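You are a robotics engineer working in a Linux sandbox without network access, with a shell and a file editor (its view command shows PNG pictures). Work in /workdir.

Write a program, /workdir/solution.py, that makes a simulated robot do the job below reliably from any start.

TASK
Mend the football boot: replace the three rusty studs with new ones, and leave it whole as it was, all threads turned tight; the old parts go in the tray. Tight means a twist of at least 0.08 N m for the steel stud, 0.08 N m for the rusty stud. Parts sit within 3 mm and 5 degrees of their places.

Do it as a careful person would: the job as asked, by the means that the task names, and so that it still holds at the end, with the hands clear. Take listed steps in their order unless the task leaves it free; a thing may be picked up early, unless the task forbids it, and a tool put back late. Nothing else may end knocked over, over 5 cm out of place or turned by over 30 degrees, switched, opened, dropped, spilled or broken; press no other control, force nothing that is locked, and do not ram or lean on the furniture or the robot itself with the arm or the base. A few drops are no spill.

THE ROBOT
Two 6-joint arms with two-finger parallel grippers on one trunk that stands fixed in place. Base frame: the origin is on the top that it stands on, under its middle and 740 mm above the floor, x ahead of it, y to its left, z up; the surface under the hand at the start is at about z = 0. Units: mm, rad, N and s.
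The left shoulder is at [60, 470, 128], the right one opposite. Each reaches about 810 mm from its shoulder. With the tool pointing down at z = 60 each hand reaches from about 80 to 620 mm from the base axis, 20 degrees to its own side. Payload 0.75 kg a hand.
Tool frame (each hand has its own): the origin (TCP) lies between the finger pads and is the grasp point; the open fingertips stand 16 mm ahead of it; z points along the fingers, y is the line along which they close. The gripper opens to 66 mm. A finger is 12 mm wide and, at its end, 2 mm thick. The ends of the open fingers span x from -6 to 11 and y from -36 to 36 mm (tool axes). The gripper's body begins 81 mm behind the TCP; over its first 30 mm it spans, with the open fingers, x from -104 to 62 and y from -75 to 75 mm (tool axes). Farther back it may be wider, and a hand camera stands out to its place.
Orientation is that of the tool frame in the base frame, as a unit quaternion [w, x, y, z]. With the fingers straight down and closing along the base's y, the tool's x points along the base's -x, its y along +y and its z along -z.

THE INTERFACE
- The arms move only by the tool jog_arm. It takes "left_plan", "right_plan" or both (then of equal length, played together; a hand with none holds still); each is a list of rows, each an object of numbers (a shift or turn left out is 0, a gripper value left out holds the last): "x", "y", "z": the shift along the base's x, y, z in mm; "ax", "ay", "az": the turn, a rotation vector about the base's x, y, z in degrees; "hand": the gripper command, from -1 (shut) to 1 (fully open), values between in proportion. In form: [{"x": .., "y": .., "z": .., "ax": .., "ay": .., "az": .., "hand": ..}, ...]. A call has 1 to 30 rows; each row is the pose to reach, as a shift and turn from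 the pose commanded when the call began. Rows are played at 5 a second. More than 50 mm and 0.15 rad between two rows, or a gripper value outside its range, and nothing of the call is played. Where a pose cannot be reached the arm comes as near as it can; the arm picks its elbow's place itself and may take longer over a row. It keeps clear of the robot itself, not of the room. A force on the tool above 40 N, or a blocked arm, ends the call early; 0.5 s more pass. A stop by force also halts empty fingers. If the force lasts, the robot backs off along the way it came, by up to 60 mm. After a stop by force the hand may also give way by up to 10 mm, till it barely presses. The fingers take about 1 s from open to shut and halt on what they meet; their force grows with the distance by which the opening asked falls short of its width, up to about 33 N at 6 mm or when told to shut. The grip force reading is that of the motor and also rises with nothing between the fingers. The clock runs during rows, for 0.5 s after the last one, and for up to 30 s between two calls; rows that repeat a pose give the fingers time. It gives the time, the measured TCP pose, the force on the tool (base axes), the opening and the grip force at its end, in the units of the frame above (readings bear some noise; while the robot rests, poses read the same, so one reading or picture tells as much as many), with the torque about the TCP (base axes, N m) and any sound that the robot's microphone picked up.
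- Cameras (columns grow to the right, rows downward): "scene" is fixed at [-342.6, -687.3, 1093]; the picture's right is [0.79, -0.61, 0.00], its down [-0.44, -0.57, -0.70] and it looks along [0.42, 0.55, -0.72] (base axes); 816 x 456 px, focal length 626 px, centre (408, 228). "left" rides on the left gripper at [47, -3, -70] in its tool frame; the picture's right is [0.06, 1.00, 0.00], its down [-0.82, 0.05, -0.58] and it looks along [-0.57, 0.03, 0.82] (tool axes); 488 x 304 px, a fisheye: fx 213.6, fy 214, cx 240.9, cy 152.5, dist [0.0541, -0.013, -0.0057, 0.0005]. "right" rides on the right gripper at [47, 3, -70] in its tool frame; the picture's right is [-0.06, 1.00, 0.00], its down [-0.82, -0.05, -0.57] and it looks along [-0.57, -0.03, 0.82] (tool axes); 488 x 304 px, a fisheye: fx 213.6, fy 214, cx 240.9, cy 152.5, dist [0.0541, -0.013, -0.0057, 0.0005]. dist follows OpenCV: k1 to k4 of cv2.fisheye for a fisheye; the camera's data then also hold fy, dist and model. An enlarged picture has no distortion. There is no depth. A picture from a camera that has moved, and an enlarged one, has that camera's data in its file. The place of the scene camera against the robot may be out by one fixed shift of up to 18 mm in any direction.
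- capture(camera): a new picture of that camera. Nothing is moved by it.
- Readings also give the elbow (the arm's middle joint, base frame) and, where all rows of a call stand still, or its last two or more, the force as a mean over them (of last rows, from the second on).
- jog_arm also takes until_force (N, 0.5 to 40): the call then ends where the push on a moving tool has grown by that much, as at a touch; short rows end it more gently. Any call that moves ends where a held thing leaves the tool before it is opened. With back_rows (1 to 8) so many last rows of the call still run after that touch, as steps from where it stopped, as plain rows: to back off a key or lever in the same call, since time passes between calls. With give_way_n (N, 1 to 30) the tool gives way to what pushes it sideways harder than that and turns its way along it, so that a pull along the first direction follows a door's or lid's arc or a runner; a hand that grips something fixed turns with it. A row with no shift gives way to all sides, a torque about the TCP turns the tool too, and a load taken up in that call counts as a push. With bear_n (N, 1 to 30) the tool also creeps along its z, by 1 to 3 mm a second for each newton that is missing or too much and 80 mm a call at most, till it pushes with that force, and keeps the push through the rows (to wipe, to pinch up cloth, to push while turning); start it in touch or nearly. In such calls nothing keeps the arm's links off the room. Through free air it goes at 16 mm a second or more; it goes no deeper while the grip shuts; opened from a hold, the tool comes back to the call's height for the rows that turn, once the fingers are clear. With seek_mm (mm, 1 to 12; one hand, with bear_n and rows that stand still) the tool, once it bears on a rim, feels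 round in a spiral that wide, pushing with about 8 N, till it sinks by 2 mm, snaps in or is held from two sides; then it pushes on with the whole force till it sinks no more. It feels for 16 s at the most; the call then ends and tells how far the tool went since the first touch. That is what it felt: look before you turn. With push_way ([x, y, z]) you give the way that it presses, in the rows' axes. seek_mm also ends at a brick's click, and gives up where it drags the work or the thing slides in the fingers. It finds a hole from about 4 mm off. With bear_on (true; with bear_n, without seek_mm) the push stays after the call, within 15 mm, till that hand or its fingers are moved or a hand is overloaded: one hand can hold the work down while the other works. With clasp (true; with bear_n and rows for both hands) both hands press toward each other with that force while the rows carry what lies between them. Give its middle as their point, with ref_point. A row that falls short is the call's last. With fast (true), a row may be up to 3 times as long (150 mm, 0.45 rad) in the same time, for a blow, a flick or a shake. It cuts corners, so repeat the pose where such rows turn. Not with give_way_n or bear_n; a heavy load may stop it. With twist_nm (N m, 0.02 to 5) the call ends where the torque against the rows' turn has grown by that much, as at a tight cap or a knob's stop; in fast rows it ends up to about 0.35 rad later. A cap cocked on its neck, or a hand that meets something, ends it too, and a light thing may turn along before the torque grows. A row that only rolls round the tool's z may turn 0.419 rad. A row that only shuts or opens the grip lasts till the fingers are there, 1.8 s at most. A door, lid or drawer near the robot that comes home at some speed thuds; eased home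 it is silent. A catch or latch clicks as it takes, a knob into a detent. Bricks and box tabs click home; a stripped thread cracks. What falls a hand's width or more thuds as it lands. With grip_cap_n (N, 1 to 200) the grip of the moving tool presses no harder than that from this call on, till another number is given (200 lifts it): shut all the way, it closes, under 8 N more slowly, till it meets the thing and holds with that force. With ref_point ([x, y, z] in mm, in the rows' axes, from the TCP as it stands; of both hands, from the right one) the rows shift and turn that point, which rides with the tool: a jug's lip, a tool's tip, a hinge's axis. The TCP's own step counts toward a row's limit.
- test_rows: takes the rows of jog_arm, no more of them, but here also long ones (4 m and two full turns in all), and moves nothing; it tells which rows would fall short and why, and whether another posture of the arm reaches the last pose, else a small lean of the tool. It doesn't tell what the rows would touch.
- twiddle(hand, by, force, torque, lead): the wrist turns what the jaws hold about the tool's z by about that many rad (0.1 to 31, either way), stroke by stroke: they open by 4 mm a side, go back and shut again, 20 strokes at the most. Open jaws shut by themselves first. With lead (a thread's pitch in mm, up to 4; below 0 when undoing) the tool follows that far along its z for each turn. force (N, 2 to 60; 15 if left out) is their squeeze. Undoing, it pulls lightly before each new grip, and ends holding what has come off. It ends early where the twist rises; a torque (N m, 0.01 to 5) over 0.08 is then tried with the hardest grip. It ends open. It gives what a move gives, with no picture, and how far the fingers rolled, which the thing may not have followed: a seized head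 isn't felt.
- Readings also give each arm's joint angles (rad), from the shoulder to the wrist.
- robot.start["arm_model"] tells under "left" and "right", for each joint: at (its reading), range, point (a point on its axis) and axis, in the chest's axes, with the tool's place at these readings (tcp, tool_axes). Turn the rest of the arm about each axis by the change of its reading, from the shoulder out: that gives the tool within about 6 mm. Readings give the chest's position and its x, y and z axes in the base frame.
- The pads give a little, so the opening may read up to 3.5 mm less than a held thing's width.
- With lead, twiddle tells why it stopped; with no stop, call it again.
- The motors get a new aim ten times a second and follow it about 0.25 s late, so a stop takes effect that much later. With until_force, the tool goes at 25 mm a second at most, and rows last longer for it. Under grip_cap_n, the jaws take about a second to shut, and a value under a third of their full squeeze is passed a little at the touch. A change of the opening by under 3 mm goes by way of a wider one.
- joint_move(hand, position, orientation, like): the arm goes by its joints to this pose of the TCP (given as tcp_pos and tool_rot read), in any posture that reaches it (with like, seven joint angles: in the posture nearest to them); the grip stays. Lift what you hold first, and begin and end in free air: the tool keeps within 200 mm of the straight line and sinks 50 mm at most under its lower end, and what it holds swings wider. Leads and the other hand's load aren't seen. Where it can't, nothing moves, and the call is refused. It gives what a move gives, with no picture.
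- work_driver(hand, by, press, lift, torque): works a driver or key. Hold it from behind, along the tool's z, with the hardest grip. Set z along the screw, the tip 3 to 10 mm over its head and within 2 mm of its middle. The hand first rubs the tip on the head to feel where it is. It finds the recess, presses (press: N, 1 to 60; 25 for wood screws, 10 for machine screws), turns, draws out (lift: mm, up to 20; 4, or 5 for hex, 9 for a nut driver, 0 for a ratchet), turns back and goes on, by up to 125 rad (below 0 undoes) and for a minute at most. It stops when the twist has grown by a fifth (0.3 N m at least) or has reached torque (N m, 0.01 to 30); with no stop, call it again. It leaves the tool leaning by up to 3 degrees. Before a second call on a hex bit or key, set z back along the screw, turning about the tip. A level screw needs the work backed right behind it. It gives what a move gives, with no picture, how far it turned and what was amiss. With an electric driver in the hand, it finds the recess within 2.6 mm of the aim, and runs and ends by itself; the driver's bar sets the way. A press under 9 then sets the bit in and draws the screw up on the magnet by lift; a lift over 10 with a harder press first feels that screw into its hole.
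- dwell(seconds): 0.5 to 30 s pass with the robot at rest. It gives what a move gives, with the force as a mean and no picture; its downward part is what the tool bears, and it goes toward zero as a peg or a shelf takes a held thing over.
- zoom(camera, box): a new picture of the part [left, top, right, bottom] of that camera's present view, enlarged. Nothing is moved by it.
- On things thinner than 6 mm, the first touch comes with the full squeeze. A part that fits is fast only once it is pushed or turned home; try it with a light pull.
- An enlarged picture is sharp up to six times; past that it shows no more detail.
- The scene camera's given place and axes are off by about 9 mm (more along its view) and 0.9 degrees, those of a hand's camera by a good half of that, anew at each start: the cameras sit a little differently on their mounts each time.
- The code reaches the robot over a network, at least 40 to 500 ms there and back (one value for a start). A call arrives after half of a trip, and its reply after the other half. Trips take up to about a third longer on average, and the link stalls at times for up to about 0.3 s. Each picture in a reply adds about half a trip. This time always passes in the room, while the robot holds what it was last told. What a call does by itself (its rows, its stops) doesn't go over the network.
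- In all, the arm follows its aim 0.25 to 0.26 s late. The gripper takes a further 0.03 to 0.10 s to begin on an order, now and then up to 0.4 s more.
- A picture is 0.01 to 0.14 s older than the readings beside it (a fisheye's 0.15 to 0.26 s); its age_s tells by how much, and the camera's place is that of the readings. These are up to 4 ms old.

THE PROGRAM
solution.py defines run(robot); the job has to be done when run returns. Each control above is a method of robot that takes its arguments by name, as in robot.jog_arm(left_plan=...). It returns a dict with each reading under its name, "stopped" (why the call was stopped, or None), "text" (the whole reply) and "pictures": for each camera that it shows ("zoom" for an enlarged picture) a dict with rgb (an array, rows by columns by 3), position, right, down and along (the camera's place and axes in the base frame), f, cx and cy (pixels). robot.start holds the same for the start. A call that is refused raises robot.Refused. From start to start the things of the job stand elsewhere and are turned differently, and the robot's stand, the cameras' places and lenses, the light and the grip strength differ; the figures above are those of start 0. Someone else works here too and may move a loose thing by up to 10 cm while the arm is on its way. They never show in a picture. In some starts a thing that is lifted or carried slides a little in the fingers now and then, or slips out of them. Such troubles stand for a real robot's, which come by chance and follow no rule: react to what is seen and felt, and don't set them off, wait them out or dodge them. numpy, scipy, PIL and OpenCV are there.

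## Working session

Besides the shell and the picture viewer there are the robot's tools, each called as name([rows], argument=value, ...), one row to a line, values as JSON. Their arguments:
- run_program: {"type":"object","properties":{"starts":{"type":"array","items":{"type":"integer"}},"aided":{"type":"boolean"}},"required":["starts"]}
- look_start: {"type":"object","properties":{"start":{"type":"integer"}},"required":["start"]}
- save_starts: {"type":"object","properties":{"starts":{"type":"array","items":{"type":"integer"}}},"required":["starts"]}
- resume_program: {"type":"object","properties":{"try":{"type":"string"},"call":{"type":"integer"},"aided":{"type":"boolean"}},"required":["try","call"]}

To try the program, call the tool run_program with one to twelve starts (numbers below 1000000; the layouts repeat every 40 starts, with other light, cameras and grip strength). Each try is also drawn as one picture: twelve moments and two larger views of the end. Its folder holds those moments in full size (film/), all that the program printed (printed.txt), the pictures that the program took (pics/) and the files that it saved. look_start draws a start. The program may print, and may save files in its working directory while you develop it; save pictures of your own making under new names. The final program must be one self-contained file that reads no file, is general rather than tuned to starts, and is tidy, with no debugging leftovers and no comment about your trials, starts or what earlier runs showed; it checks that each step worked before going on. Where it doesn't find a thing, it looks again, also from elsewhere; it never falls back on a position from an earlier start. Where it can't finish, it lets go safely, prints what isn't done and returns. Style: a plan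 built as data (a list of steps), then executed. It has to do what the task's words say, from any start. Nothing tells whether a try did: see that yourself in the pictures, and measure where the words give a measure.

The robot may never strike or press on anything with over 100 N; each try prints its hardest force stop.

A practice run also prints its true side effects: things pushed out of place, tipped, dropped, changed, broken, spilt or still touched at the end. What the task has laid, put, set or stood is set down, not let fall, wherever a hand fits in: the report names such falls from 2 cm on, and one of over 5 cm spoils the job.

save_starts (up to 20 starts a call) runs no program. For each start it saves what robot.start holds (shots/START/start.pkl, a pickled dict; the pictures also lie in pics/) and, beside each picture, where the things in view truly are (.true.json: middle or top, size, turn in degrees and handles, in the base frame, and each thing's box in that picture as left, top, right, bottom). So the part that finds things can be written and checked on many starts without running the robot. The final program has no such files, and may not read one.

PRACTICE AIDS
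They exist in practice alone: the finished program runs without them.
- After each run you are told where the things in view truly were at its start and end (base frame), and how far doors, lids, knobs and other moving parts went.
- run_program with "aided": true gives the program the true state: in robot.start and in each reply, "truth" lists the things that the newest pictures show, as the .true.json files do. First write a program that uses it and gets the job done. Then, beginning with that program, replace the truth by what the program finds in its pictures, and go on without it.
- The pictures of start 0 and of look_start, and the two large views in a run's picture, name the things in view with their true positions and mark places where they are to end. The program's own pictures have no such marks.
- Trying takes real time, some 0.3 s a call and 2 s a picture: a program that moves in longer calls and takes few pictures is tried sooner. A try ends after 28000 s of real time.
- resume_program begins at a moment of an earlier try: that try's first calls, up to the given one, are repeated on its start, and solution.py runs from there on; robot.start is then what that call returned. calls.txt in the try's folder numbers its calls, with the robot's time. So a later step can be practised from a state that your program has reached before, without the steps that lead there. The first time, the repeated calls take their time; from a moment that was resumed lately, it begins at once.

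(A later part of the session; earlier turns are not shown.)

```bash
cd /workdir; cat k_20_vision.py; cat k_30_arm.py
```

```text
# ---------------------------------------------------------------------------------------------
# Pictures, and fitting the outlines of known shapes to them.
# ---------------------------------------------------------------------------------------------

FULL_OPENING = 66.0
TIP = 16.0                   # the fingertips' distance ahead of the TCP
FINGER_TIP = (-1.8, 8.0)     # a fingertip's extent along the tool's x

# A stud along its axis, from the end of its shank: (radius, height) of the rims of its head.
STUD_RIMS = np.array([[9.0, 6.0], [9.5, 6.8], [9.5, 15.0], [5.6, 24.5], [4.0, 26.0]])
SHANK_RADIUS, SHANK_LENGTH, STUD_RADIUS = 2.5, 6.0, 9.5
STUD_WIDTHS = (15.0, 19.8)              # the opening reads between these on a stud's head
STUD_BAND, STUD_MIDDLE = 10.5, 13.0     # the band is the middle of its knurl

# The boot, upside down on its stand. Its frame lies on the table under the sole's middle, y to the heel.
SOLE_RIM = np.array([
    [7.5, -143.8], [23.0, -139.5], [39.1, -126.3], [49.3, -105.6], [50.2, -80.0], [47.9, -50.1],
    [40.6, -23.0], [33.4, 2.1], [32.1, 27.5], [35.9, 59.9], [38.0, 90.0], [34.7, 109.4], [22.6, 125.4],
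    [0.0, 133.6], [-22.1, 125.6], [-34.8, 109.5], [-38.9, 85.0], [-40.1, 55.0], [-41.4, 20.0],
    [-45.8, -15.2], [-48.5, -50.0], [-43.4, -87.1], [-33.9, -111.8], [-14.8, -133.7]])
SOLE_THICKNESS = ((-140, -100, -60, -17, 25, 68, 110), (4.4, 6.0, 6.7, 8.8, 9.3, 9.7, 11.9))     # at these y
SOCKETS = np.array([[-22.0, -95.0], [27.1, -95.0], [-26.9, -40.0], [28.1, -40.0], [-21.1, 95.0], [21.1, 95.0]])
ALL_SOCKETS = range(len(SOCKETS))
SOLE_TOP, SOCKET_TOP = 150.0, 157.0
SINK_RADIUS, HOLE_RADIUS, THREAD_LENGTH = 4.25, 2.8, 5.0     # a socket's hole is countersunk
STRAP = (-26.0, 9.2, 24.7, 151.9)      # its free end's x, its two edges' y, its height


class Shot:
    """A picture. For a hand's camera it also holds the arm's joints and the grip's opening."""

    def __init__(self, picture, joints=None, opening=None):
        self.rgb, self.joints, self.opening = picture["rgb"], joints, opening
        self.focal = np.array([picture["f"], picture.get("fy", picture["f"])], float)
        self.centre = np.array([picture["cx"], picture["cy"]], float)
        self.fisheye = picture.get("dist")
        self.size = np.array(self.rgb.shape[1::-1])
        axes = np.array([picture["right"], picture["down"], picture["along"]]).T
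        self.camera = pose(Rotation.from_matrix(axes).as_matrix(), picture["position"])
        self.hidden = np.zeros(self.rgb.shape[:2], np.uint8)

    def pixels(self, points):
        """Where points in the camera's frame show."""
        if self.fisheye is None:
            return self.centre + self.focal * points[..., :2] / np.maximum(points[..., 2:], 1e-3)
        theta = np.arctan2(norm(points[..., :2]), points[..., 2])
        bent = theta * np.polyval(np.r_[self.fisheye[::-1], 1], theta ** 2)
        return self.centre + self.focal * unit(points[..., :2]) * bent[..., None]

    def project(self, points):
        return self.pixels(apply(inv(self.camera), points))

    def rays(self, pixels):
        flat = (np.asarray(pixels, float) - self.centre) / self.focal
        return unit(np.concatenate([flat, np.ones(flat.shape[:-1] + (1,))], axis=-1)) @ self.camera[:3, :3].T

    def on_level(self, pixels, height):
        rays = self.rays(pixels)
        return self.camera[:3, 3] + rays * (height - self.camera[2, 3]) / np.minimum(rays[..., 2:], -1e-3)

    def sees(self, pixels, border=1):
        inside = np.all((pixels >= border) & (pixels < self.size - border), axis=-1)
        at = np.clip(pixels, 0, self.size - 1).astype(int)
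        return inside & (self.hidden[at[..., 1], at[..., 0]] == 0)

    def hide(self, points, grow=3):
        """Marks the convex body with these corners (camera's frame) as blocking the view."""
        points = points[points[:, 2] > 2]
        if len(points) > 2:
            hull = cv2.convexHull(np.clip(self.pixels(points), -20000, 20000).astype(np.int32))
            cv2.fillConvexPoly(self.hidden, hull, 1)
            cv2.polylines(self.hidden, [hull], True, 1, 2 * grow)

    def hide_things(self, bodies):
        for corners in bodies:
            self.hide(apply(inv(self.camera), corners))

    def colours(self, pixels, blur=0.7):
        image = cv2.GaussianBlur(self.rgb.astype(np.float32), (0, 0), blur)
        flat = (pixels.reshape(len(pixels), -1, 2) - 0.5).astype(np.float32)
        taken = cv2.remap(image, flat[..., 0], flat[..., 1], cv2.INTER_LINEAR, borderMode=cv2.BORDER_REPLICATE)
        return taken.reshape(pixels.shape[:-1] + (3,))


def normals_of(shot, frame, points, tangents, outward):
    """The picture's unit normals of an outline, turned to the side that `outward` shows on."""
    at = shot.pixels(apply(frame, points))
    along = unit(shot.pixels(apply(frame, points + 0.1 * tangents)) - at)
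    normals = np.c_[along[:, 1], -along[:, 0]]
    side = np.sum(normals * (shot.pixels(apply(frame, points + 0.1 * outward)) - at), axis=1)
    return normals * np.where(side < 0, -1, 1)[:, None]


def rings(rims, count=40):
    a = np.linspace(0, 2 * np.pi, count, endpoint=False)
    return np.vstack([np.c_[r * np.cos(a), r * np.sin(a), np.full(count, z)] for r, z in rims])


def hull_outline(shot, frame, corners, spacing=1.2):
    """Points on the outline of a convex body, with their outward normals in the picture."""
    at = shot.pixels(apply(frame, corners))
    first = cv2.convexHull(at.astype(np.float32), returnPoints=False)[:, 0]
    second = np.roll(first, -1)
    length = np.r_[0, np.cumsum(norm(at[second] - at[first]))]
    count = int(np.sum(norm(corners[second] - corners[first])) / spacing)
    where = (np.arange(count) + 0.5) / count * length[-1]
    edge = np.searchsorted(length, where) - 1
    part = ((where - length[edge]) / np.diff(length)[edge])[:, None]
    along = unit(at[second] - at[first])[edge]
    return corners[first][edge] * (1 - part) + corners[second][edge] * part, np.c_[along[:, 1], -along[:, 0]]


def log_step(colours):
    """The change of log colour across each place of the profiles, from inside to outside."""
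    logs = np.log(colours + 12)
    return logs[:, 4:] - logs[:, :-4]


def lighter_outside(colours):
    return log_step(colours).mean(axis=2) / 0.12


def whiter_inside(colours):
    return -log_step(colours.min(axis=2)) / 0.12


def contrast(step):
    grey = step.mean(axis=2, keepdims=True)
    return np.hypot(grey[..., 0] / 0.10, norm(step - grey) / 0.045)


def any_edge(colours):
    return contrast(log_step(colours))


def fit_outline(shot, outline, frame_of, x, spread, reaches, prior=None, within=1.0):
    """Fits the parameters x of a shape's pose frame_of(x), given in the camera's frame, to the picture.

    outline(frame) lists the shape's edges as (points, picture normals, edge measure). `spread` is how far
    x may be from `prior`; `reaches` are the search distances in pixels, round by round.
    Returns x, the share of the visible outline that lies `within` so many pixels of edges, and the covariance of x.
    """
    x, spread = np.array(x, float), np.asarray(spread, float)
    prior = x.copy() if prior is None else np.asarray(prior, float)
    share, information = 0.0, np.diag(spread ** -2)
    for reach in reaches:
        frame = frame_of(x)
        step = max(0.5, reach / 16)
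        offsets = np.arange(-np.ceil(reach / step) - 2, np.ceil(reach / step) + 3) * step
        found = []
        for points, normals, measure in outline(frame):
            at = shot.pixels(apply(frame, points))
            keep = shot.sees(at, 3)
            if keep.any():
                profile = at[keep, None] + normals[keep, None] * offsets[:, None]
                strength = measure(shot.colours(profile, max(0.7, step))) * shot.sees(profile[:, 2:-2])
                found.append((points[keep], normals[keep], at[keep], strength))
        if sum(len(f[0]) for f in found) < 12:
            return x, 0.0, np.diag(spread ** 2)
        points, normals, at, strength = (np.concatenate(f) for f in zip(*found))
        left, middle, right = strength[:, :-2], strength[:, 1:-1], strength[:, 2:]
        peak = (middle > left) & (middle >= right) & (middle > 0.45)
        bend = np.where(peak, left - 2 * middle + right, -1)
        edge = offsets[3:-3] + step * peak * 0.5 * (left - right) / bend
        weight = peak * np.minimum(middle, 3.0) ** 2

        def moved(y):
            return np.sum((shot.pixels(apply(frame_of(y), points)) - at) * normals, axis=1)

        slope = np.array([(moved(x + 0.01 * e) / 0.01) for e in np.eye(len(x))]).T
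        change = np.zeros(len(x))
        for width in reach * np.array([0.7, 0.5, 0.35, 0.25, 0.2, 0.2]) + 0.4:
            miss = edge - (slope @ change)[:, None]
            near = weight * np.exp(-0.5 * (miss / width) ** 2)
            total = near.sum(axis=1) + 1e-9
            target = np.sum(near * edge, axis=1) / total
            trust = total / (total + 0.7) / (2.5 * width) ** 2
            information = slope.T @ (slope * trust[:, None]) + np.diag(spread ** -2)
            change = np.linalg.solve(information, slope.T @ (trust * target) + (prior - x) / spread ** 2)
        x = x + change
        share = np.mean(np.any(peak & (np.abs(miss) < within), axis=1))
    return x, share, inv(information)


def finger_outline(shot, frame):
    """The straight edges of both fingertips."""
    (low, high), edges = FINGER_TIP, []
    for side in (-1, 1):
        for start, way, outward, count in (((high, 0, TIP), (low - high, 0, 0), (0, 0, 1), 8),
                                           ((low, 0, TIP), (-6.8, 0, -40), (-1, 0, 0), 16),
                                           ((high, 1.4, TIP), (4.9, 10.7, -25), (0, 1, 0.4), 16)):
            flip = np.array([1, side, 1])
            points = (np.add(start, np.outer(np.linspace(0.1, 0.9, count), way)) + [0, shot.opening / 2, 0]) * flip
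            normals = normals_of(shot, frame, points, unit(way) * flip, np.multiply(outward, flip))
            edges.append((points, normals, lighter_outside))
    return edges


def finger_corners(opening):
    """The corners of convex pieces that cover the two fingers, in the tool's frame."""
    sections = ((TIP, *FINGER_TIP, 1.4), (-30, -9.6, 19.6, 21), (-42, -11.7, 33, 24), (-62, -16, 33, 24))
    for side in (-1, 1):
        for pair in zip(sections, sections[1:]):
            yield np.array([[x, side * (opening / 2 + y), z] for z, low, high, thick in pair
                            for x in (low, high) for y in (0, thick)])


def sole_curves(count=150):
    """The sole's upper and lower rims with their tangents; the toe curls down a little."""
    closed = np.vstack([SOLE_RIM, SOLE_RIM[:1]])
    knots = np.r_[0, np.cumsum(norm(np.diff(closed, axis=0)))]
    spline = CubicSpline(knots, closed, bc_type="periodic")
    along = np.linspace(0, knots[-1], count, endpoint=False)
    rim, tangents = spline(along), np.c_[unit(spline(along, 1)), np.zeros(count)]
    curl = -2.3 * np.clip((-95 - rim[:, 1]) / 48, 0, 1) ** 2 - 0.95 * np.clip((-35 - rim[:, 1]) / 60, 0, 2)
    upper, outward = np.c_[rim, 148.6 + curl], np.cross(tangents, UP)
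    thickness = np.interp(rim[:, 1], *SOLE_THICKNESS)
    return upper, upper - thickness[:, None] * UP - 0.8 * outward, tangents, outward


SOLE_UPPER, SOLE_LOWER, SOLE_TANGENT, SOLE_OUTWARD = sole_curves()
STUD_HEAD = rings(STUD_RIMS)
STUD_SHANK = rings([[SHANK_RADIUS, 0], [SHANK_RADIUS, SHANK_LENGTH]], 16)
STUD_BODY = np.vstack([STUD_HEAD, STUD_SHANK])
BOSS = rings([[10.5, -1], [10.5, SHANK_LENGTH]])     # about a seat
STRAP_BODY = np.array(list(itertools.product((STRAP[0], 40), STRAP[1:3], (SOLE_TOP, STRAP[3]))))


def around(middle, radius):
    """Points that span a ball about a place."""
    return middle + radius * np.vstack([np.eye(3), -np.eye(3)])


def seat(socket):
    """The end of the shank of a stud that is screwed home, in the boot's frame."""
    return np.r_[SOCKETS[socket], SOCKET_TOP - SHANK_LENGTH]


def depth_inside(shot, frame, body, points):
    """By how many pixels these points lie inside the outline of a convex body."""
    hull = cv2.convexHull(shot.pixels(apply(frame, body)).astype(np.float32))
    return np.array([cv2.pointPolygonTest(hull, tuple(at), True) for at in shot.pixels(apply(frame, points))])


def stud_outline(shot, frame, spacing=1.0, with_shank=True):
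    """The edges of a stud: around its head, around the head's ends and along its shank, as far as they show."""
    eye = inv(frame)[:3, 3]
    edges = [(*hull_outline(shot, frame, STUD_HEAD, 1.2 * spacing), any_edge)]
    for rim, facing, step in ((STUD_RIMS[-1], 1, 0.8), (STUD_RIMS[0], -1, 1.5)):
        if facing * unit(eye - rim[1] * UP)[2] > 0.15:
            points, normals = hull_outline(shot, frame, rings([rim]), step * spacing)
            inner = depth_inside(shot, frame, STUD_HEAD, points) > 2
            edges.append((points[inner], normals[inner], any_edge))
    if with_shank:
        points, normals = hull_outline(shot, frame, STUD_SHANK, 0.8 * spacing)
        clear = (eye[2] < SHANK_LENGTH) | (depth_inside(shot, frame, STUD_HEAD, points) < -2)
        shown = clear & (points[:, 2] < SHANK_LENGTH - 0.5)
        edges.append((points[shown], normals[shown], any_edge))
    return edges


def boot_outline(shot, frame, tight, bare):
    """The edges of the sole, of the strap on it, of the sockets that are bare and of the studs that are tight."""
    normals = normals_of(shot, frame, SOLE_UPPER, SOLE_TANGENT, SOLE_OUTWARD)
    lower = np.sum((shot.pixels(apply(frame, SOLE_LOWER)) - shot.pixels(apply(frame, SOLE_UPPER))) * normals, 1) > 0
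    edges = [(np.where(lower[:, None], SOLE_LOWER, SOLE_UPPER), normals, whiter_inside)]
    end, near, far, height = STRAP
    eye = inv(frame)[:3, 3]
    for start, way, outward, count in (((end, near), (54, 0), (0, -1, 0), 14), ((end, far), (54, 0), (0, 1, 0), 14),
                                       ((end, near), (0, far - near), (-1, 0, 0), 5)):
        points = np.c_[np.add(start, np.outer(np.linspace(0.08, 0.92, count), way)), np.full(count, height)]
        points[:, 2] -= 1.6 * ((eye - points) @ outward > 0)
        edges.append((points, normals_of(shot, frame, points, unit(np.r_[way, 0]), np.array(outward)), lighter_outside))
    for socket in bare:
        sink, hole = (rings([[radius, SHANK_LENGTH + radius - SINK_RADIUS]]) + seat(socket)
                      for radius in (SINK_RADIUS, HOLE_RADIUS))
        points, normals = hull_outline(shot, frame, hole, 0.6)
        shown = depth_inside(shot, frame, sink, points) > 0.5
        edges += [(*hull_outline(shot, frame, sink, 0.9), any_edge), (points[shown], normals[shown], lighter_outside)]
    for socket in set(ALL_SOCKETS) - set(bare):
        clear = [depth_inside(shot, frame, STUD_HEAD + seat(socket), edge[0]) < -4 for edge in edges]
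        edges = [(points[keep], normals[keep], measure) for (points, normals, measure), keep in zip(edges, clear)]
    for socket in tight:
        edges += [(points + seat(socket), normals, measure) for points, normals, measure
                  in stud_outline(shot, frame @ pose(place=seat(socket)), 2.0, False)]
    return edges


# ---------------------------------------------------------------------------------------------
# One arm: its readings, what they are off by, its camera and its moves.
# ---------------------------------------------------------------------------------------------

class Trouble(Exception):
    """A step did not work out."""


class NoWay(Trouble):
    """There is no free way to where an arm was to go."""


class Arm:
    # What the readings may be off by: six joints (degrees), the hand on the wrist and the arm's foot (mm, degrees).
    ERROR_SPREAD = np.array([1.0, 0.7, 0.7, 3.0, 3.0, 3.0, 0.4, 0.4, 0.5, 0.3, 0.3, 0.3, 2.0, 2.0, 3.0])

    def __init__(self, robot, name):
        self.robot, self.name = robot, name
        start = robot.start
        self.chain = Kinematics(start["arm_model"][name], np.array(start["chest position"]))
        self.error = np.zeros(len(self.ERROR_SPREAD))
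        self.fixes, self.at_rest = [], True
        self.stud = self.hold = self.table_tint = self.aim = self.stopped = None
        self.parked = self.chain.inverse(pose(POINTING_DOWN, [290, self.chain.shoulder[1], 320]))
        self.note(start)
        self.lens = Shot(start["pictures"][name])
        self.mount = inv(self.read) @ self.lens.camera
        self.given_mount = self.mount.copy()

    def note(self, reply):
        w, x, y, z = reply[self.name + "_tool_rot"]
        self.read = pose(Rotation.from_quat([x, y, z, w]).as_matrix(), reply[self.name + "_tcp_pos"])
        self.joints = np.array(reply[self.name + "_joint angles"])[Kinematics.JOINTS]
        self.opening = reply[self.name + "_width"]
        DBG('note', self, reply)
        self.moment = np.array(reply[self.name + "_moment"])
        return reply

    def links(self, joints, error=None):
        """Where the elbow, the wrist and the tool truly are when the joints are read so."""
        error = self.error if error is None else error
        elbow, wrist, _, tool = self.chain.links(joints + np.radians(error[:6]))
        return elbow + error[12:], wrist + error[12:], shifted(tool @ small_pose(error[6:12]), error[12:])

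    def truly(self, read, error=None):
        """Where the tool truly is when its pose is read so."""
        return self.links(self.chain.inverse(read), error)[2]

    def joints_for(self, tool):
        """How the joints read when the tool truly is there."""
        joints = self.chain.inverse(shifted(tool, -self.error[12:]) @ inv(small_pose(self.error[6:12])))
        return joints - np.radians(self.error[:6])

    def as_read(self, tool):
        return self.chain.forward(self.joints_for(tool))

    @property
    def tool(self):
        return self.truly(self.read)

    @property
    def holds_stud(self):
        return STUD_WIDTHS[0] < self.opening < STUD_WIDTHS[1]

    def misfit(self, error, boot):
        """How badly these errors of the readings explain where the camera was seen to be against the boot."""
        read, seen, covariance = (np.array(column) for column in zip(*self.fixes))
        age = np.where(np.arange(len(read)) == len(read) - 1, 0.3, 1.0)
        covariance = covariance + np.diag([0.7] * 3 + [0.3] * 3) ** 2 * age[:, None, None] ** 2
        gap = pose_gap(self.truly(read, error) @ self.mount, boot @ seen)
        return np.r_[np.linalg.solve(np.linalg.cholesky(covariance), gap[..., None]).ravel(), error / self.ERROR_SPREAD]

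    # -- looking

    def picture(self, box, hide_load=True):
        """An enlarged picture. It is older than the readings, so the arm first rests a little."""
        if not self.at_rest:
            self.note(self.robot.dwell(seconds=0.5))
            self.at_rest = True
        reply = self.robot.zoom(camera=self.name, box=[float(b) for b in box])
        shot = Shot(reply["pictures"]["zoom"], self.joints, self.opening)
        shot.read = self.read
        shot.camera = self.tool @ self.mount
        for corners in finger_corners(self.opening):
            shot.hide(apply(inv(self.mount), corners))
        if hide_load and self.hold is not None:
            shot.hide_things([apply(self.tool @ self.hold, part) for part in (STUD_HEAD, STUD_SHANK)])
        return shot

    def look_at(self, points, border=8, hide_load=True):
        """An enlarged picture that just holds these points, as far as the camera's view does."""
        at = self.lens.pixels(apply(inv(self.tool @ self.mount), np.reshape(points, (-1, 3))))
        low, high = at.min(axis=0) - border, at.max(axis=0) + border
        size = self.lens.size
        half = np.minimum(np.maximum((high - low) / 2, 40), [150, size[1] / 2])
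        middle = np.clip((low + high) / 2, half, size - half)
        return self.picture(np.r_[middle - half, middle + half], hide_load)

    def calibrate_camera(self):
        """Finds how the camera sits on the hand, from the open fingers in its picture."""
        shot = self.picture([130, 50, 354, 250])
        shot.hidden[:] = 0

        def frame_of(x):
            return inv(small_pose(x) @ self.given_mount)

        fits = [fit_outline(shot, lambda frame: finger_outline(shot, frame), frame_of, [x, y, 0, 0, 0, 0],
                            [6, 6, 6, 0.4, 0.4, 0.4], (30, 16, 8, 4, 2, 2), np.zeros(6))
                for x, y in ((0, 0), (4, 3), (-4, 3), (4, -3), (-4, -3))]
        x, share, _ = max(fits, key=lambda fit: fit[1])
        if share > 0.7:
            self.mount = small_pose(x) @ self.given_mount
        return share > 0.7

    # -- moving

    def lead(self, joints, way):
        """How far the joints' commands must lead to hold them against gravity and to move them this way."""
        elbow, wrist, _, tool = self.chain.links(joints)
        outward = about(2, self.chain.sign * joints[0])[:, 0]
        upper, fore, hand = np.diff([self.chain.shoulder, elbow, wrist, tool[:3, 3]], axis=0) @ outward / 100
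        sag = [0, 5.0 * upper + 3.6 * fore + 0.5 * hand, 2.4 * fore + 2.2 * hand, 0, 1 + 1.2 * hand, 0]
        friction = [2, max(3, 2.9 * upper + 3.3 * fore), 1 + 2.6 * abs(fore), 3, 4.5, 2]
        return (np.multiply(friction, way) - sag) / 1000

    def take_aim(self):
        """Commands the present pose outright: the arm stops pressing, and its commanded pose is known from here on."""
        self.aim = self.chain.forward(self.joints + self.lead(self.joints, 0))
        x, y, z, w = Rotation.from_matrix(self.aim[:3, :3]).as_quat()
        try:
            self.note(self.robot.joint_move(hand=self.name, position=self.aim[:3, 3].tolist(),
                                            orientation=[w, x, y, z]))
        except self.robot.Refused:
            self.aim = self.read

    def play(self, gaps, opening=None, **options):
        """Plays rows, each a shift and a turn from the pose commanded so far. Tells if all were played."""
        rows = [dict(zip(("x", "y", "z", "ax", "ay", "az"), map(float, gap))) for gap in gaps]
        for row in rows if opening is not None else ():
            row["hand"] = float(np.clip(2 * opening / FULL_OPENING - 1, -1, 1))
        self.stopped = self.note(self.robot.jog_arm(**{self.name + "_plan": rows}, **options))["stopped"]
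        self.aim, self.at_rest = moved_by(self.aim, gaps[-1]), False
        lag = pose_gap(self.chain.forward(self.joints + self.lead(self.joints, 0)), self.aim)
        if self.stopped is None and (norm(lag[:3]) > 22 or norm(lag[3:]) > 12):
            self.stopped = "it fell short"
        DBG('lag', self, lag)
        if self.stopped is not None:
            self.take_aim()
        if self.stud is not None and opening is None and not self.holds_stud:
            raise Trouble("the stud has slipped out of the fingers")
        return self.stopped is None

    def command(self, aims, step=40.0, **options):
        """Commands these poses one after the other, in rows no longer than `step`."""
        rows = []
        for start, end in zip([self.aim] + list(aims), aims):
            gap = pose_gap(start, end)
            count = int(max(1, np.ceil(norm(gap[:3]) / step), np.ceil(norm(gap[3:]) / 8)))
            rows += [moved_by(start, gap * k / count) for k in range(1, count + 1)]
        return all(self.play([pose_gap(self.aim, row) for row in rows[first:first + 20]], **options)
                   for first in range(0, len(rows), 20))

    def rows_between(self, first, last):
        tools = self.chain.forward(np.linspace(first, last, 9))
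        gaps = pose_gap(tools[:-1], tools[1:])
        return int(8 * max(norm(gaps[:, :3]).max() / 36, norm(gaps[:, 3:]).max() / 7.4)) + 1

    def follow(self, path, **options):
        """Takes the joints through these angles."""
        if np.isnan(path).any():
            raise Trouble(f"the {self.name} arm does not reach that far")
        ways = np.clip(np.diff([self.joints] + list(path), axis=0) / 0.0015, -1, 1)
        return self.command([self.chain.forward(q + self.lead(q, way)) for q, way in zip(path, ways)], **options)

    def slide(self, tool, step=20.0, **options):
        """Goes straight to a pose."""
        start = self.tool
        gap = pose_gap(start, tool)
        count = int(max(1, np.ceil(norm(gap[:3]) / step), np.ceil(norm(gap[3:]) / 6)))
        return self.follow(self.joints_for(moved_by(start, np.linspace(0, gap, count + 1)[1:])), **options)

    def grip(self, opening, **options):
        return self.play(np.zeros((1, 6)), opening, **options)

    def roll(self, radians, step=0.4, **options):
        """Turns the last joint alone."""
        count = int(np.ceil(abs(radians) / step))
        whole = np.r_[0, 0, 0, self.aim[:3, 2] * np.degrees(radians)]
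        return self.play([whole * k / count for k in range(1, count + 1)], **options)

    def settle(self, tool, within=1.0, rounds=8, point=(0, 0, TIP)):
        """Brings a point of the tool to its place in this pose, with as few of the heavy joints as will do."""
        goal = self.as_read(tool) @ pose(place=point)
        weight = np.array([1, 1, 1, 0.6, 0.6, 0.6])

        def miss(joints):
            return pose_gap(self.chain.forward(joints) @ pose(place=point), goal) * weight

        push = np.zeros(6)
        for _ in range(rounds):
            joints = self.chain.inverse(self.read)
            gap = miss(joints)
            if norm(gap) < within:
                return True
            slope = np.array([(gap - miss(joints + 1e-4 * e)) / 1e-4 for e in np.eye(6)]).T
            for free in ([3, 4, 5], [2, 3, 4, 5], [0, 2, 3, 4, 5], [0, 1, 2, 3, 4, 5]):
                change = np.zeros(6)
                change[free] = np.linalg.lstsq(slope[:, free], gap, rcond=None)[0]
                if norm(gap - slope @ change) < 0.6 * within:
                    break
            way = np.clip(change / 0.0015, -1, 1)
            push *= np.sign(push) == np.sign(change)
            if not self.command([self.chain.forward(joints + change + push + self.lead(joints, way))]):
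                return False
            stuck = (self.chain.inverse(self.read) - joints) * way < 0.3 * np.abs(change)
            push = np.clip(push + stuck * 0.0025 * way, -0.008, 0.008)
        return norm(miss(self.chain.inverse(self.read))) < within

    def ease_in(self, tool):
        """Takes the open fingers to a pose among things; they stop at what they touch."""
        def miss():
            return norm(apply(self.tool, TIP * UP) - apply(tool, TIP * UP))

        if any(self.slide(tool, 5, until_force=12) for _ in range(3)) or miss() < 6:
            self.settle(tool)
        DBG('at', self, 'eased in', tool)
        if miss() > 3:
            raise Trouble("the fingers do not get to the stud")
```

```bash
cd /workdir; head -70 mc0.txt | cut -c1-220; cat k_60_look.py
```

```text
0 34 True [ 281. -346.] [  -9. -411.] 114 -10 ['pick']
1 18 True [ 236. -141.] [-54. -56.] 180 -10 ['pick+aside']
2 33 True [ 188. -400.] [-102. -365.] 90 -10 ['drag', 'pick']
3 32 True [214. -88.] [ -76. -153.] 38 -10 ['pick']
4 29 True [ 257. -369.] [  67. -384.] 114 -10 ['drag', 'pick']
5 26 True [362. 157.] [72. 42.] 0 -10 ['pick']
6 17 True [ 140. -219.] [-150. -234.] 114 -10 ['pick']
7 37 True [ 160. -242.] [ -80. -307.] 180 -10 ['pick+aside']
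8 28 True [ 160. -255.] [-130. -220.] 180 -10 ['pick+aside']
9 16 True [279. -80.] [  39. -145.] 0 -10 ['pick']
10 31 True [ 167. -160.] [ -73. -225.] 90 -10 ['pick']
11 5 True [ 373. -410.] [  83. -375.] 114 -10 ['drag', 'pick']
12 24 True [375. -53.] [135. -18.] 180 -10 ['pick+aside']
13 35 True [ 205. -456.] [ -35. -471.] 180 -10 ['pick+aside']
14 6 True [ 122. -128.] [-118.  -93.] 114 -10 ['pick']
15 37 True [ 127. -151.] [-113. -216.] 38 -10 ['pick']
16 21 True [188. -82.] [-52. -47.] 0 -10 ['drag-noway', 'drag', 'pick']
17 29 True [333.   8.] [143.  -7.] 38 -10 ['pick']
18 35 True [ 245. -110.] [   5. -125.] 38 -10 ['drag', 'pick']
19 23 True [ 227. -239.] [ -63. -204.] 180 -10 ['pick+aside']
20 35 True [ 309. -102.] [  69. -117.] 114 -10 ['drag', 'pick']
21 12 True [ 285. -442.] [  -5. -457.] 114 -10 ['drag', 'pick']
22 30 True [ 224. -193.] [ -16. -158.] 90 -10 ['drag', 'pick']
23 1 True [ 257. -188.] [  17. -153.] 114 -10 ['drag', 'pick']
24 15 True [140. -38.] [-150.  -53.] 114 -10 ['drag', 'pick']
25 20 True [ 189. -180.] [-101. -145.] 0 -10 ['pick']
26 34 True [ 130. -328.] [-160. -393.] 180 -10 ['pick+aside']
27 0 True [290. -75.] [100. -90.] 90 -10 ['drag', 'pick']
28 26 True [417.  69.] [127. -46.] 180 -10 ['pick+aside']
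29 37 True [109. -22.] [-131.  -87.] 114 -10 ['drag', 'drag', 'drag', 'pick']
30 4 True [166. -41.] [-24. -56.] 114 -10 ['drag', 'pick']
31 21 True [ 112. -158.] [-128. -123.] 0 -10 ['pick']
32 35 True [ 138. -358.] [-102. -373.] 114 -10 ['drag', 'pick']
33 35 True [  95. -148.] [-145. -163.] 114 -10 ['pick']
34 2 True [ 207. -484.] [ -33. -499.] 114 -10 ['pick']
35 4 True [ 196. -128.] [   6. -143.] 114 -10 ['drag', 'drag', 'pick']
36 15 True [ 429. -182.] [ 139. -197.] 90 -10 ['drag', 'pick']
37 6 True [153.  17.] [-87.  52.] 38 -10 ['drag', 'pick']
38 9 True [  99. -256.] [-141. -221.] 90 -10 ['pick']
39 39 True [412.  29.] [122.  64.] 114 -10 ['pick+aside']
40 22 True [166.  49.] [-74. -16.] 114 -10 ['drag', 'drag', 'pick']
41 26 True [351.  -2.] [  61. -117.] 38 -10 ['drag', 'pick']
42 3 True [ 272. -130.] [ -18. -145.] 114 -10 ['drag', 'drag', 'pick']
43 20 True [ 224. -209.] [ -66. -174.] 90 -10 ['drag', 'pick']
44 26 True [193. -12.] [ -97. -127.] 90 -10 ['drag', 'pick']
45 36 True [ 194. -480.] [   4. -495.] 114 -10 ['drag', 'pick']
46 20 True [ 197. -217.] [ -93. -182.] 0 -10 ['pick']
47 3 True [170. -51.] [-120.  -66.] 38 -10 ['pick']
48 5 True [ 209. -444.] [ -81. -409.] 114 -10 ['drag', 'pick']
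49 1 True [  60. -135.] [-180. -100.] 114 -10 ['pick']
50 31 True [242. -26.] [  2. -91.] 180 -10 ['drag', 'pick+aside']
51 15 True [205.  52.] [-85.  37.] 90 -10 ['drag', 'pick']
52 38 True [183. -43.] [-107.  -58.] 114 -10 ['pick']
53 30 True [ 150. -111.] [-90. -76.] 38 -10 ['pick']
54 12 True [ 354. -104.] [  64. -119.] 114 -10 ['drag', 'pick']
55 38 True [ 180. -246.] [-110. -261.] 180 -10 ['pick+aside']
56 14 True [ 223. -215.] [ -67. -230.] 180 -10 ['pick+aside']
57 2 True [ 167. -133.] [ -73. -148.] 114 -10 ['drag', 'pick']
58 20 True [ 177. -189.] [-113. -154.] 180 -10 ['pick+aside']
59 31 True [394.  51.] [154. -14.] 38 -10 ['pick']
60 6 True [ 49. -66.] [-191.  -31.] 0 -10 ['pick']
61 16 True [ 258. -111.] [  18. -176.] 180 -10 ['pick+aside']
62 17 True [ 197. -327.] [ -93. -342.] 38 -10 ['pick']
63 18 True [ 195. -154.] [-95. -69.] 180 -10 ['pick+aside']


# ---------------------------------------------------------------------------------------------
# Moving about and looking around.
# ---------------------------------------------------------------------------------------------

OLD_STUDS = 3
SURE, CLEAR = 0.66, 0.77      # the scores from which a stud counts as seen, and its pose as beyond doubt


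class Lookout:
    """The two arms and what is known of the table. One arm is out at a time, the other one waits aside."""

    def __init__(self, robot):
        self.arms = [Arm(robot, "right"), Arm(robot, "left")]
        self.room = Room([arm.chain.shoulder for arm in self.arms])
        self.out = list(self.arms)
        self.sureness = {"tray": 0.0, "block": 0.0}
        self.seen_in_tray = 0
        self.last_seen = None     # where to look first for what is missing

    # -- moving

    def travel(self, arm, joints):
        """Takes an arm to these joint angles through free air."""
        for other in [other for other in self.out if other is not arm]:
            self.park(other)
        self.out = [arm]
        self.go(arm, joints)

    def go(self, arm, joints):
        stops = self.room.way(arm, joints)
        if stops is None:
            raise NoWay(f"the {arm.name} arm finds no free way")
        path = [q for a, b in zip(stops, stops[1:]) for q in np.linspace(a, b, arm.rows_between(a, b) + 1)[1:]]
        if not arm.follow(path):
            raise Trouble(f"the {arm.name} arm was stopped: {arm.stopped}")

    def park(self, arm):
        self.go(arm, arm.parked)
        self.out = [other for other in self.out if other is not arm]

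    def viewpoint(self, arm, target, eyes, costs=0.0, without=None):
        """The cheapest joint angles that put the camera at one of `eyes`, with the target clear of the fingers."""
        axes = axes_along(target - eyes)[:, None] @ AROUND[::2, :3, :3] @ turn([0, 19 if arm.hold is None else 10, 0])
        joints = arm.joints_for(pose(axes, eyes[:, None] - axes @ arm.mount[:3, 3]))
        cost = norm((joints - arm.joints) * [0.3, 0.3, 0.3, 0.3, 0.3, 0.15]) + 0.5 * np.abs(joints[..., 3])
        cost = np.where(arm.chain.slack(joints) > 0.08, cost + np.reshape(costs, (-1, 1)), np.inf)
        if self.room.surveyed and target[2] < SOLE_TOP:
            cost[~self.room.in_sight(eyes, target, without)] = np.inf
        joints, cost = joints.reshape(-1, 6), cost.ravel()
        order = np.argsort(cost)[:np.isfinite(cost).sum()]
        for first in range(0, len(order), 100):
            some = order[first:first + 100]
            free = some[self.room.clearance(arm, joints[some], FULL_OPENING, load=arm.hold) > 15]
            if len(free):
                return joints[free[0]]
        return None

    def look_from(self, arm, target, eye, without=None):
        """Aims an arm's camera at the target, from `eye` or as near to it as it gets."""
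        shifts = np.stack(np.meshgrid(*[np.arange(-135, 136, 45)] * 2, [0, 25, 50]), axis=-1).reshape(-1, 3)
        joints = self.viewpoint(arm, np.asarray(target, float), np.add(eye, shifts), norm(shifts) / 40, without)
        try:
            if joints is not None:
                self.travel(arm, joints)
        except NoWay:
            return False
        return joints is not None

    # -- the boot, which also shows each arm what its readings are off by

    def fix(self, arm, points=SOLE_UPPER):
        """Looks at these points of the boot and corrects the arm's idea of where it is.

        Returns the shot, and where the boot then lies by that arm's reckoning.
        """
        room = self.room
        tight = [stud.socket for stud in room.studs if stud.tight]
        if room.surveyed:
            shot = arm.look_at(apply(room.boot, points))
            found, share, covariance = fit_boot(shot, room.boot, tight, room.bare_sockets())
            for x, y in ((6, 0), (-6, 0), (0, 6), (0, -6)) if share < 0.75 else ():
                guess = shifted(room.boot, shot.camera[:3, :3] @ [x, y, 0])
                other = fit_boot(shot, guess, tight, room.bare_sockets())
                found, share, covariance = other if other[1] > share else (found, share, covariance)
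        else:
            shot = arm.look_at(apply(room.boot, points), 25)
            found, share, covariance = search_boot(shot)
        eye = inv(found) @ shot.camera
        DBG('fix', arm, shot, eye @ inv(arm.mount), share, covariance, tight, room)
        if share < 0.65:
            return None, None
        arm.fixes.append((arm.read, eye, covariance))
        arm.error = least_squares(arm.misfit, arm.error, loss="soft_l1", args=(room.boot,)).x
        shot.camera = arm.tool @ arm.mount
        return shot, shot.camera @ inv(eye)

    def ready(self):
        for arm in self.arms:
            arm.take_aim()
            arm.grip(FULL_OPENING)
            self.park(arm)
        for arm in self.arms:
            for x, y in ((None, None), (330, 380), (250, 300), (380, 470)):
                if x is not None:
                    self.look_from(arm, [x, -arm.chain.sign * y, 0], [x, -arm.chain.sign * y, 385])
                if arm.calibrate_camera():
                    break
            else:
                raise Trouble(f"the {arm.name} camera did not make out its fingers")

    def find_boot(self):
        arm = self.arms[0]
        for x, y in ((220, 0), (280, -60), (160, -60), (240, 120), (240, -200)):
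            if not self.look_from(arm, [x + 10, y + 20, SOLE_TOP], [x, y - 70, 420]):
                continue
            found, share, _ = search_boot(arm.picture([94, 2, 394, 302]))
            if share > 0.7:
                self.room.boot = on_table(*apply(found, SOLE_TOP * UP)[:2], yaw_of(found))
                return
        raise Trouble("the boot was not found")

    def learn_arms(self):
        """Views the boot from several sides with each arm, and settles where it is and what is rusty."""
        room, reds = self.room, []
        room.studs = [Stud(room.standing_in(k, 0), False, k) for k in ALL_SOCKETS]
        middle = apply(room.boot, [0, 0, SOLE_TOP])
        for arm in self.arms:
            arm.fixes = []
            for x, y in ((0, 60), (-110, 110), (90, 130), (-20, 200), (0, -20), (60, 60), (-60, 40)):
                eye = np.r_[middle[:2] + [x, -arm.chain.sign * y], 385]
                if len(arm.fixes) < 4 and self.look_from(arm, middle, eye):
                    shot, boot = self.fix(arm)
                    if shot is not None:
                        reds.append([redness(shot, apply(boot, seat(k) + rings([[2, 21]], 8))) for k in ALL_SOCKETS])
            if len(arm.fixes) < 2:
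                raise Trouble(f"the {arm.name} camera did not make out the boot")
        count = len(Arm.ERROR_SPREAD)
        x = np.r_[self.arms[0].error, self.arms[1].error, room.boot[:2, 3], yaw_of(room.boot)]
        x = least_squares(lambda x: np.concatenate([arm.misfit(x[k * count:(k + 1) * count], on_table(*x[-3:]))
                                                    for k, arm in enumerate(self.arms)]), x, loss="soft_l1").x
        self.arms[0].error, self.arms[1].error, room.boot = x[:count], x[count:-3], on_table(*x[-3:])
        red = np.nanmedian(reds, axis=0)
        room.studs = [Stud(room.standing_in(k, 0), red[k] > np.nanmin(red) + 0.5, k) for k in ALL_SOCKETS]
        if sum(stud.rusty for stud in room.studs) != OLD_STUDS:
            raise Trouble("the rusty studs were not told from the others")

    # -- the table

    def stud_near(self, place, within):
        near = [stud for stud in self.room.studs if norm(place - stud.middle) < within]
        return min(near, key=lambda stud: norm(place - stud.middle), default=None)

    def close_look(self, arm, middle, rusty, within, guesses, plane=UP, known=()):
        """Enlarges a place; how sure it is that a stud rests within so many mm of it, and that stud's frame."""
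        shot = arm.look_at(around(middle, within + 20), 0)
        shot.hide_things([*self.room.in_front_of(middle), *known])
        if not shot.sees(shot.project(middle), 20):
            return 0.0, None
        paints = Paints(shot, arm.table_tint, 1.5)
        sure, frame = find_stud(shot, paints.rust if rusty else paints.grey, guesses, within, plane=plane)
        DBG('stud', arm, shot, sure, frame)
        return sure, frame

    def wide_look(self, arm):
        shot = arm.picture([114, 0, 374, 260])
        shot.hide_things(self.room.in_front_of(np.zeros(3)))
        paints = Paints(shot, arm.table_tint)
        arm.table_tint = paints.table_tint
        DBG('wide', arm, shot, self.room)
        return shot, paints

    def scan(self, arm):
        """Takes in the tray, the block and the loose studs that the camera has before it."""
        room = self.room
        shot, paints = self.wide_look(arm)
        for name, paint, enough in (("tray", paints.red, 0.55), ("block", paints.wood, 0.75)):
            sure, frame = find_box(shot, paint, *BOXES[name])
            DBG('box', arm, name, '%.2f' % sure, frame is not None and frame[:3, 3])
            better = self.sureness[name] < enough and sure > max(self.sureness[name], 0.25)
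            if better or name == "tray" and sure > enough:
                self.sureness[name] = sure
                setattr(room, name, on_table(*frame[:2, 3], yaw_of(frame)))
                if name == "tray":
                    room.studs = [stud for stud in room.studs if not stud.in_tray]
        self.note_studs(arm, shot, paints)
        self.seen_in_tray = max(self.seen_in_tray, sum(stud.in_tray and stud.rusty for stud in room.studs))
        return shot, paints

    def note_studs(self, arm, shot, paints):
        """Looks closely wherever a stud seems to have come or gone."""
        room, eye, spots = self.room, shot.camera[:3, 3], []
        for pixel, rusty in stud_spots(shot, paints):
            place = shot.on_level(pixel, STUD_MIDDLE + room.level(shot.on_level(pixel, 25)))
            if angle(eye - place, UP) < 40 and not lies_over(place, room.boot @ PLATE, PLATE_HALF):
                spots.append((place, rusty))
        for stud in [stud for stud in room.studs if stud.middle[2] < SOLE_TOP]:
            in_view = shot.sees(shot.project(stud.middle + rings([[18, 0]], 8)), 8).all()
            if in_view and angle(eye - stud.middle, UP) < 30 and room.in_sight(eye[None], stud.middle, stud)[0]:
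                if all(norm(place - stud.middle) > 14 for place, _ in spots):
                    spots.append((stud.middle, stud.rusty))
                    room.studs.remove(stud)
        for place, rusty in spots:
            if self.stud_near(place, 9) is None:
                sure, frame = self.close_look(arm, place, rusty, 8, all_restings(np.r_[place[:2], room.level(place)]))
                known = self.stud_near(apply(frame, STUD_MIDDLE * UP), 15.5) if sure > SURE else None
                if sure > (SURE if known is None else CLEAR):
                    room.studs = [stud for stud in room.studs if stud is not known] + [known or Stud(frame, rusty)]
                    room.studs[-1].frame, room.studs[-1].in_tray = frame, room.in_tray(place)

    def scan_sole(self, arm):
        """Takes in studs that have fallen onto the sole or into a socket."""
        room = self.room
        shot, boot = self.fix(arm)
        if shot is None:
            return
        unsure = [k for k in room.bare_sockets() if hole_is_covered(shot, boot, k)]
        known = [apply(boot, BOSS + seat(k)) for k in ALL_SOCKETS if k not in unsure]
        known += [apply(stud.frame, STUD_HEAD) for stud in room.studs if stud.middle[2] > SOLE_TOP]
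        shot.hide_things([*known, apply(boot, STRAP_BODY)])
        for place, rusty in sole_spots(shot, Paints(shot, arm.table_tint), boot):
            sockets = {k: room.standing_in(k, boot=boot) for k in unsure if norm(apply(boot, seat(k)) - place) < 20}
            if self.stud_near(place, 15) is None:
                guesses = all_restings(np.r_[place[:2], SOLE_TOP]) + list(sockets.values())
                sure, frame = self.close_look(arm, place, rusty, 12, guesses, known=known)
                if sure > SURE and self.stud_near(apply(frame, STUD_MIDDLE * UP), 15.5) is None:
                    stud = Stud(frame, rusty)
                    for k, standing in sockets.items():
                        if norm(stud.middle - apply(standing, STUD_MIDDLE * UP)) < 7 and angle(frame[:3, 2], UP) < 15:
                            stud.frame, stud.socket = room.standing_in(k), k
                    room.studs.append(stud)

    def look_down_at(self, arm, place, height):
        """Scans the table, or the sole, around a place from this far above it, if the arm gets a view of it."""
        on_sole = place[2] > SOLE_TOP - 1
        place = place if on_sole else place * [1, 1, 0]
        there = self.look_from(arm, place if on_sole else place + 40 * UP, place + height * UP)
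        if there:
            if arm.stud is None:
                arm.grip(FULL_OPENING)
            (self.scan_sole if on_sole else self.scan)(arm)
        return there

    def tray_is_there(self, arm):
        """Whether what shows of the tray's place is red, and what shows of its surroundings is not."""
        shot, paints = self.wide_look(arm)
        flat = np.stack(np.meshgrid(*[np.linspace(-1.6, 1.6, 33)] * 2), axis=-1).reshape(-1, 2)
        local = apply(inv(shot.camera) @ self.room.tray, np.c_[flat, np.full(len(flat), 2)] * TRAY_HALF)
        at = shot.pixels(local)
        shown = shot.sees(at) & (local[:, 2] > 0)
        column, row = at[shown].astype(int).T
        red, extent = (paints.red + paints.rust)[row, column] > 0.5, np.abs(flat[shown]).max(axis=1)
        wrong = np.sum(~red[extent < 0.75]) + np.sum(red[extent > 1.3])
        DBG('traycheck', arm, np.sum(extent < 0.75), np.sum(~red[extent < 0.75]), np.sum(extent > 1.3), np.sum(red[extent > 1.3]))
        return wrong < 8

    def survey(self):
        """Looks over the whole table from above."""
        room, (x, y) = self.room, self.room.boot[:2, 3]
        right, left = self.arms
        views = []
        for arm, x, y in ((left, x - 110, 230), (left, x + 100, 230), (right, x + 100, y - 20),
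                          (right, x - 100, y - 20), (right, 150, -230), (right, 340, -250), (right, 230, -420)):
            if self.look_from(arm, [x, y, 0], [x, y, 385]):
                views.append(self.scan(arm))
        room.leaflet = find_leaflet(*zip(*views))
        room.surveyed, self.last_seen = True, room.boot[:3, 3]
```

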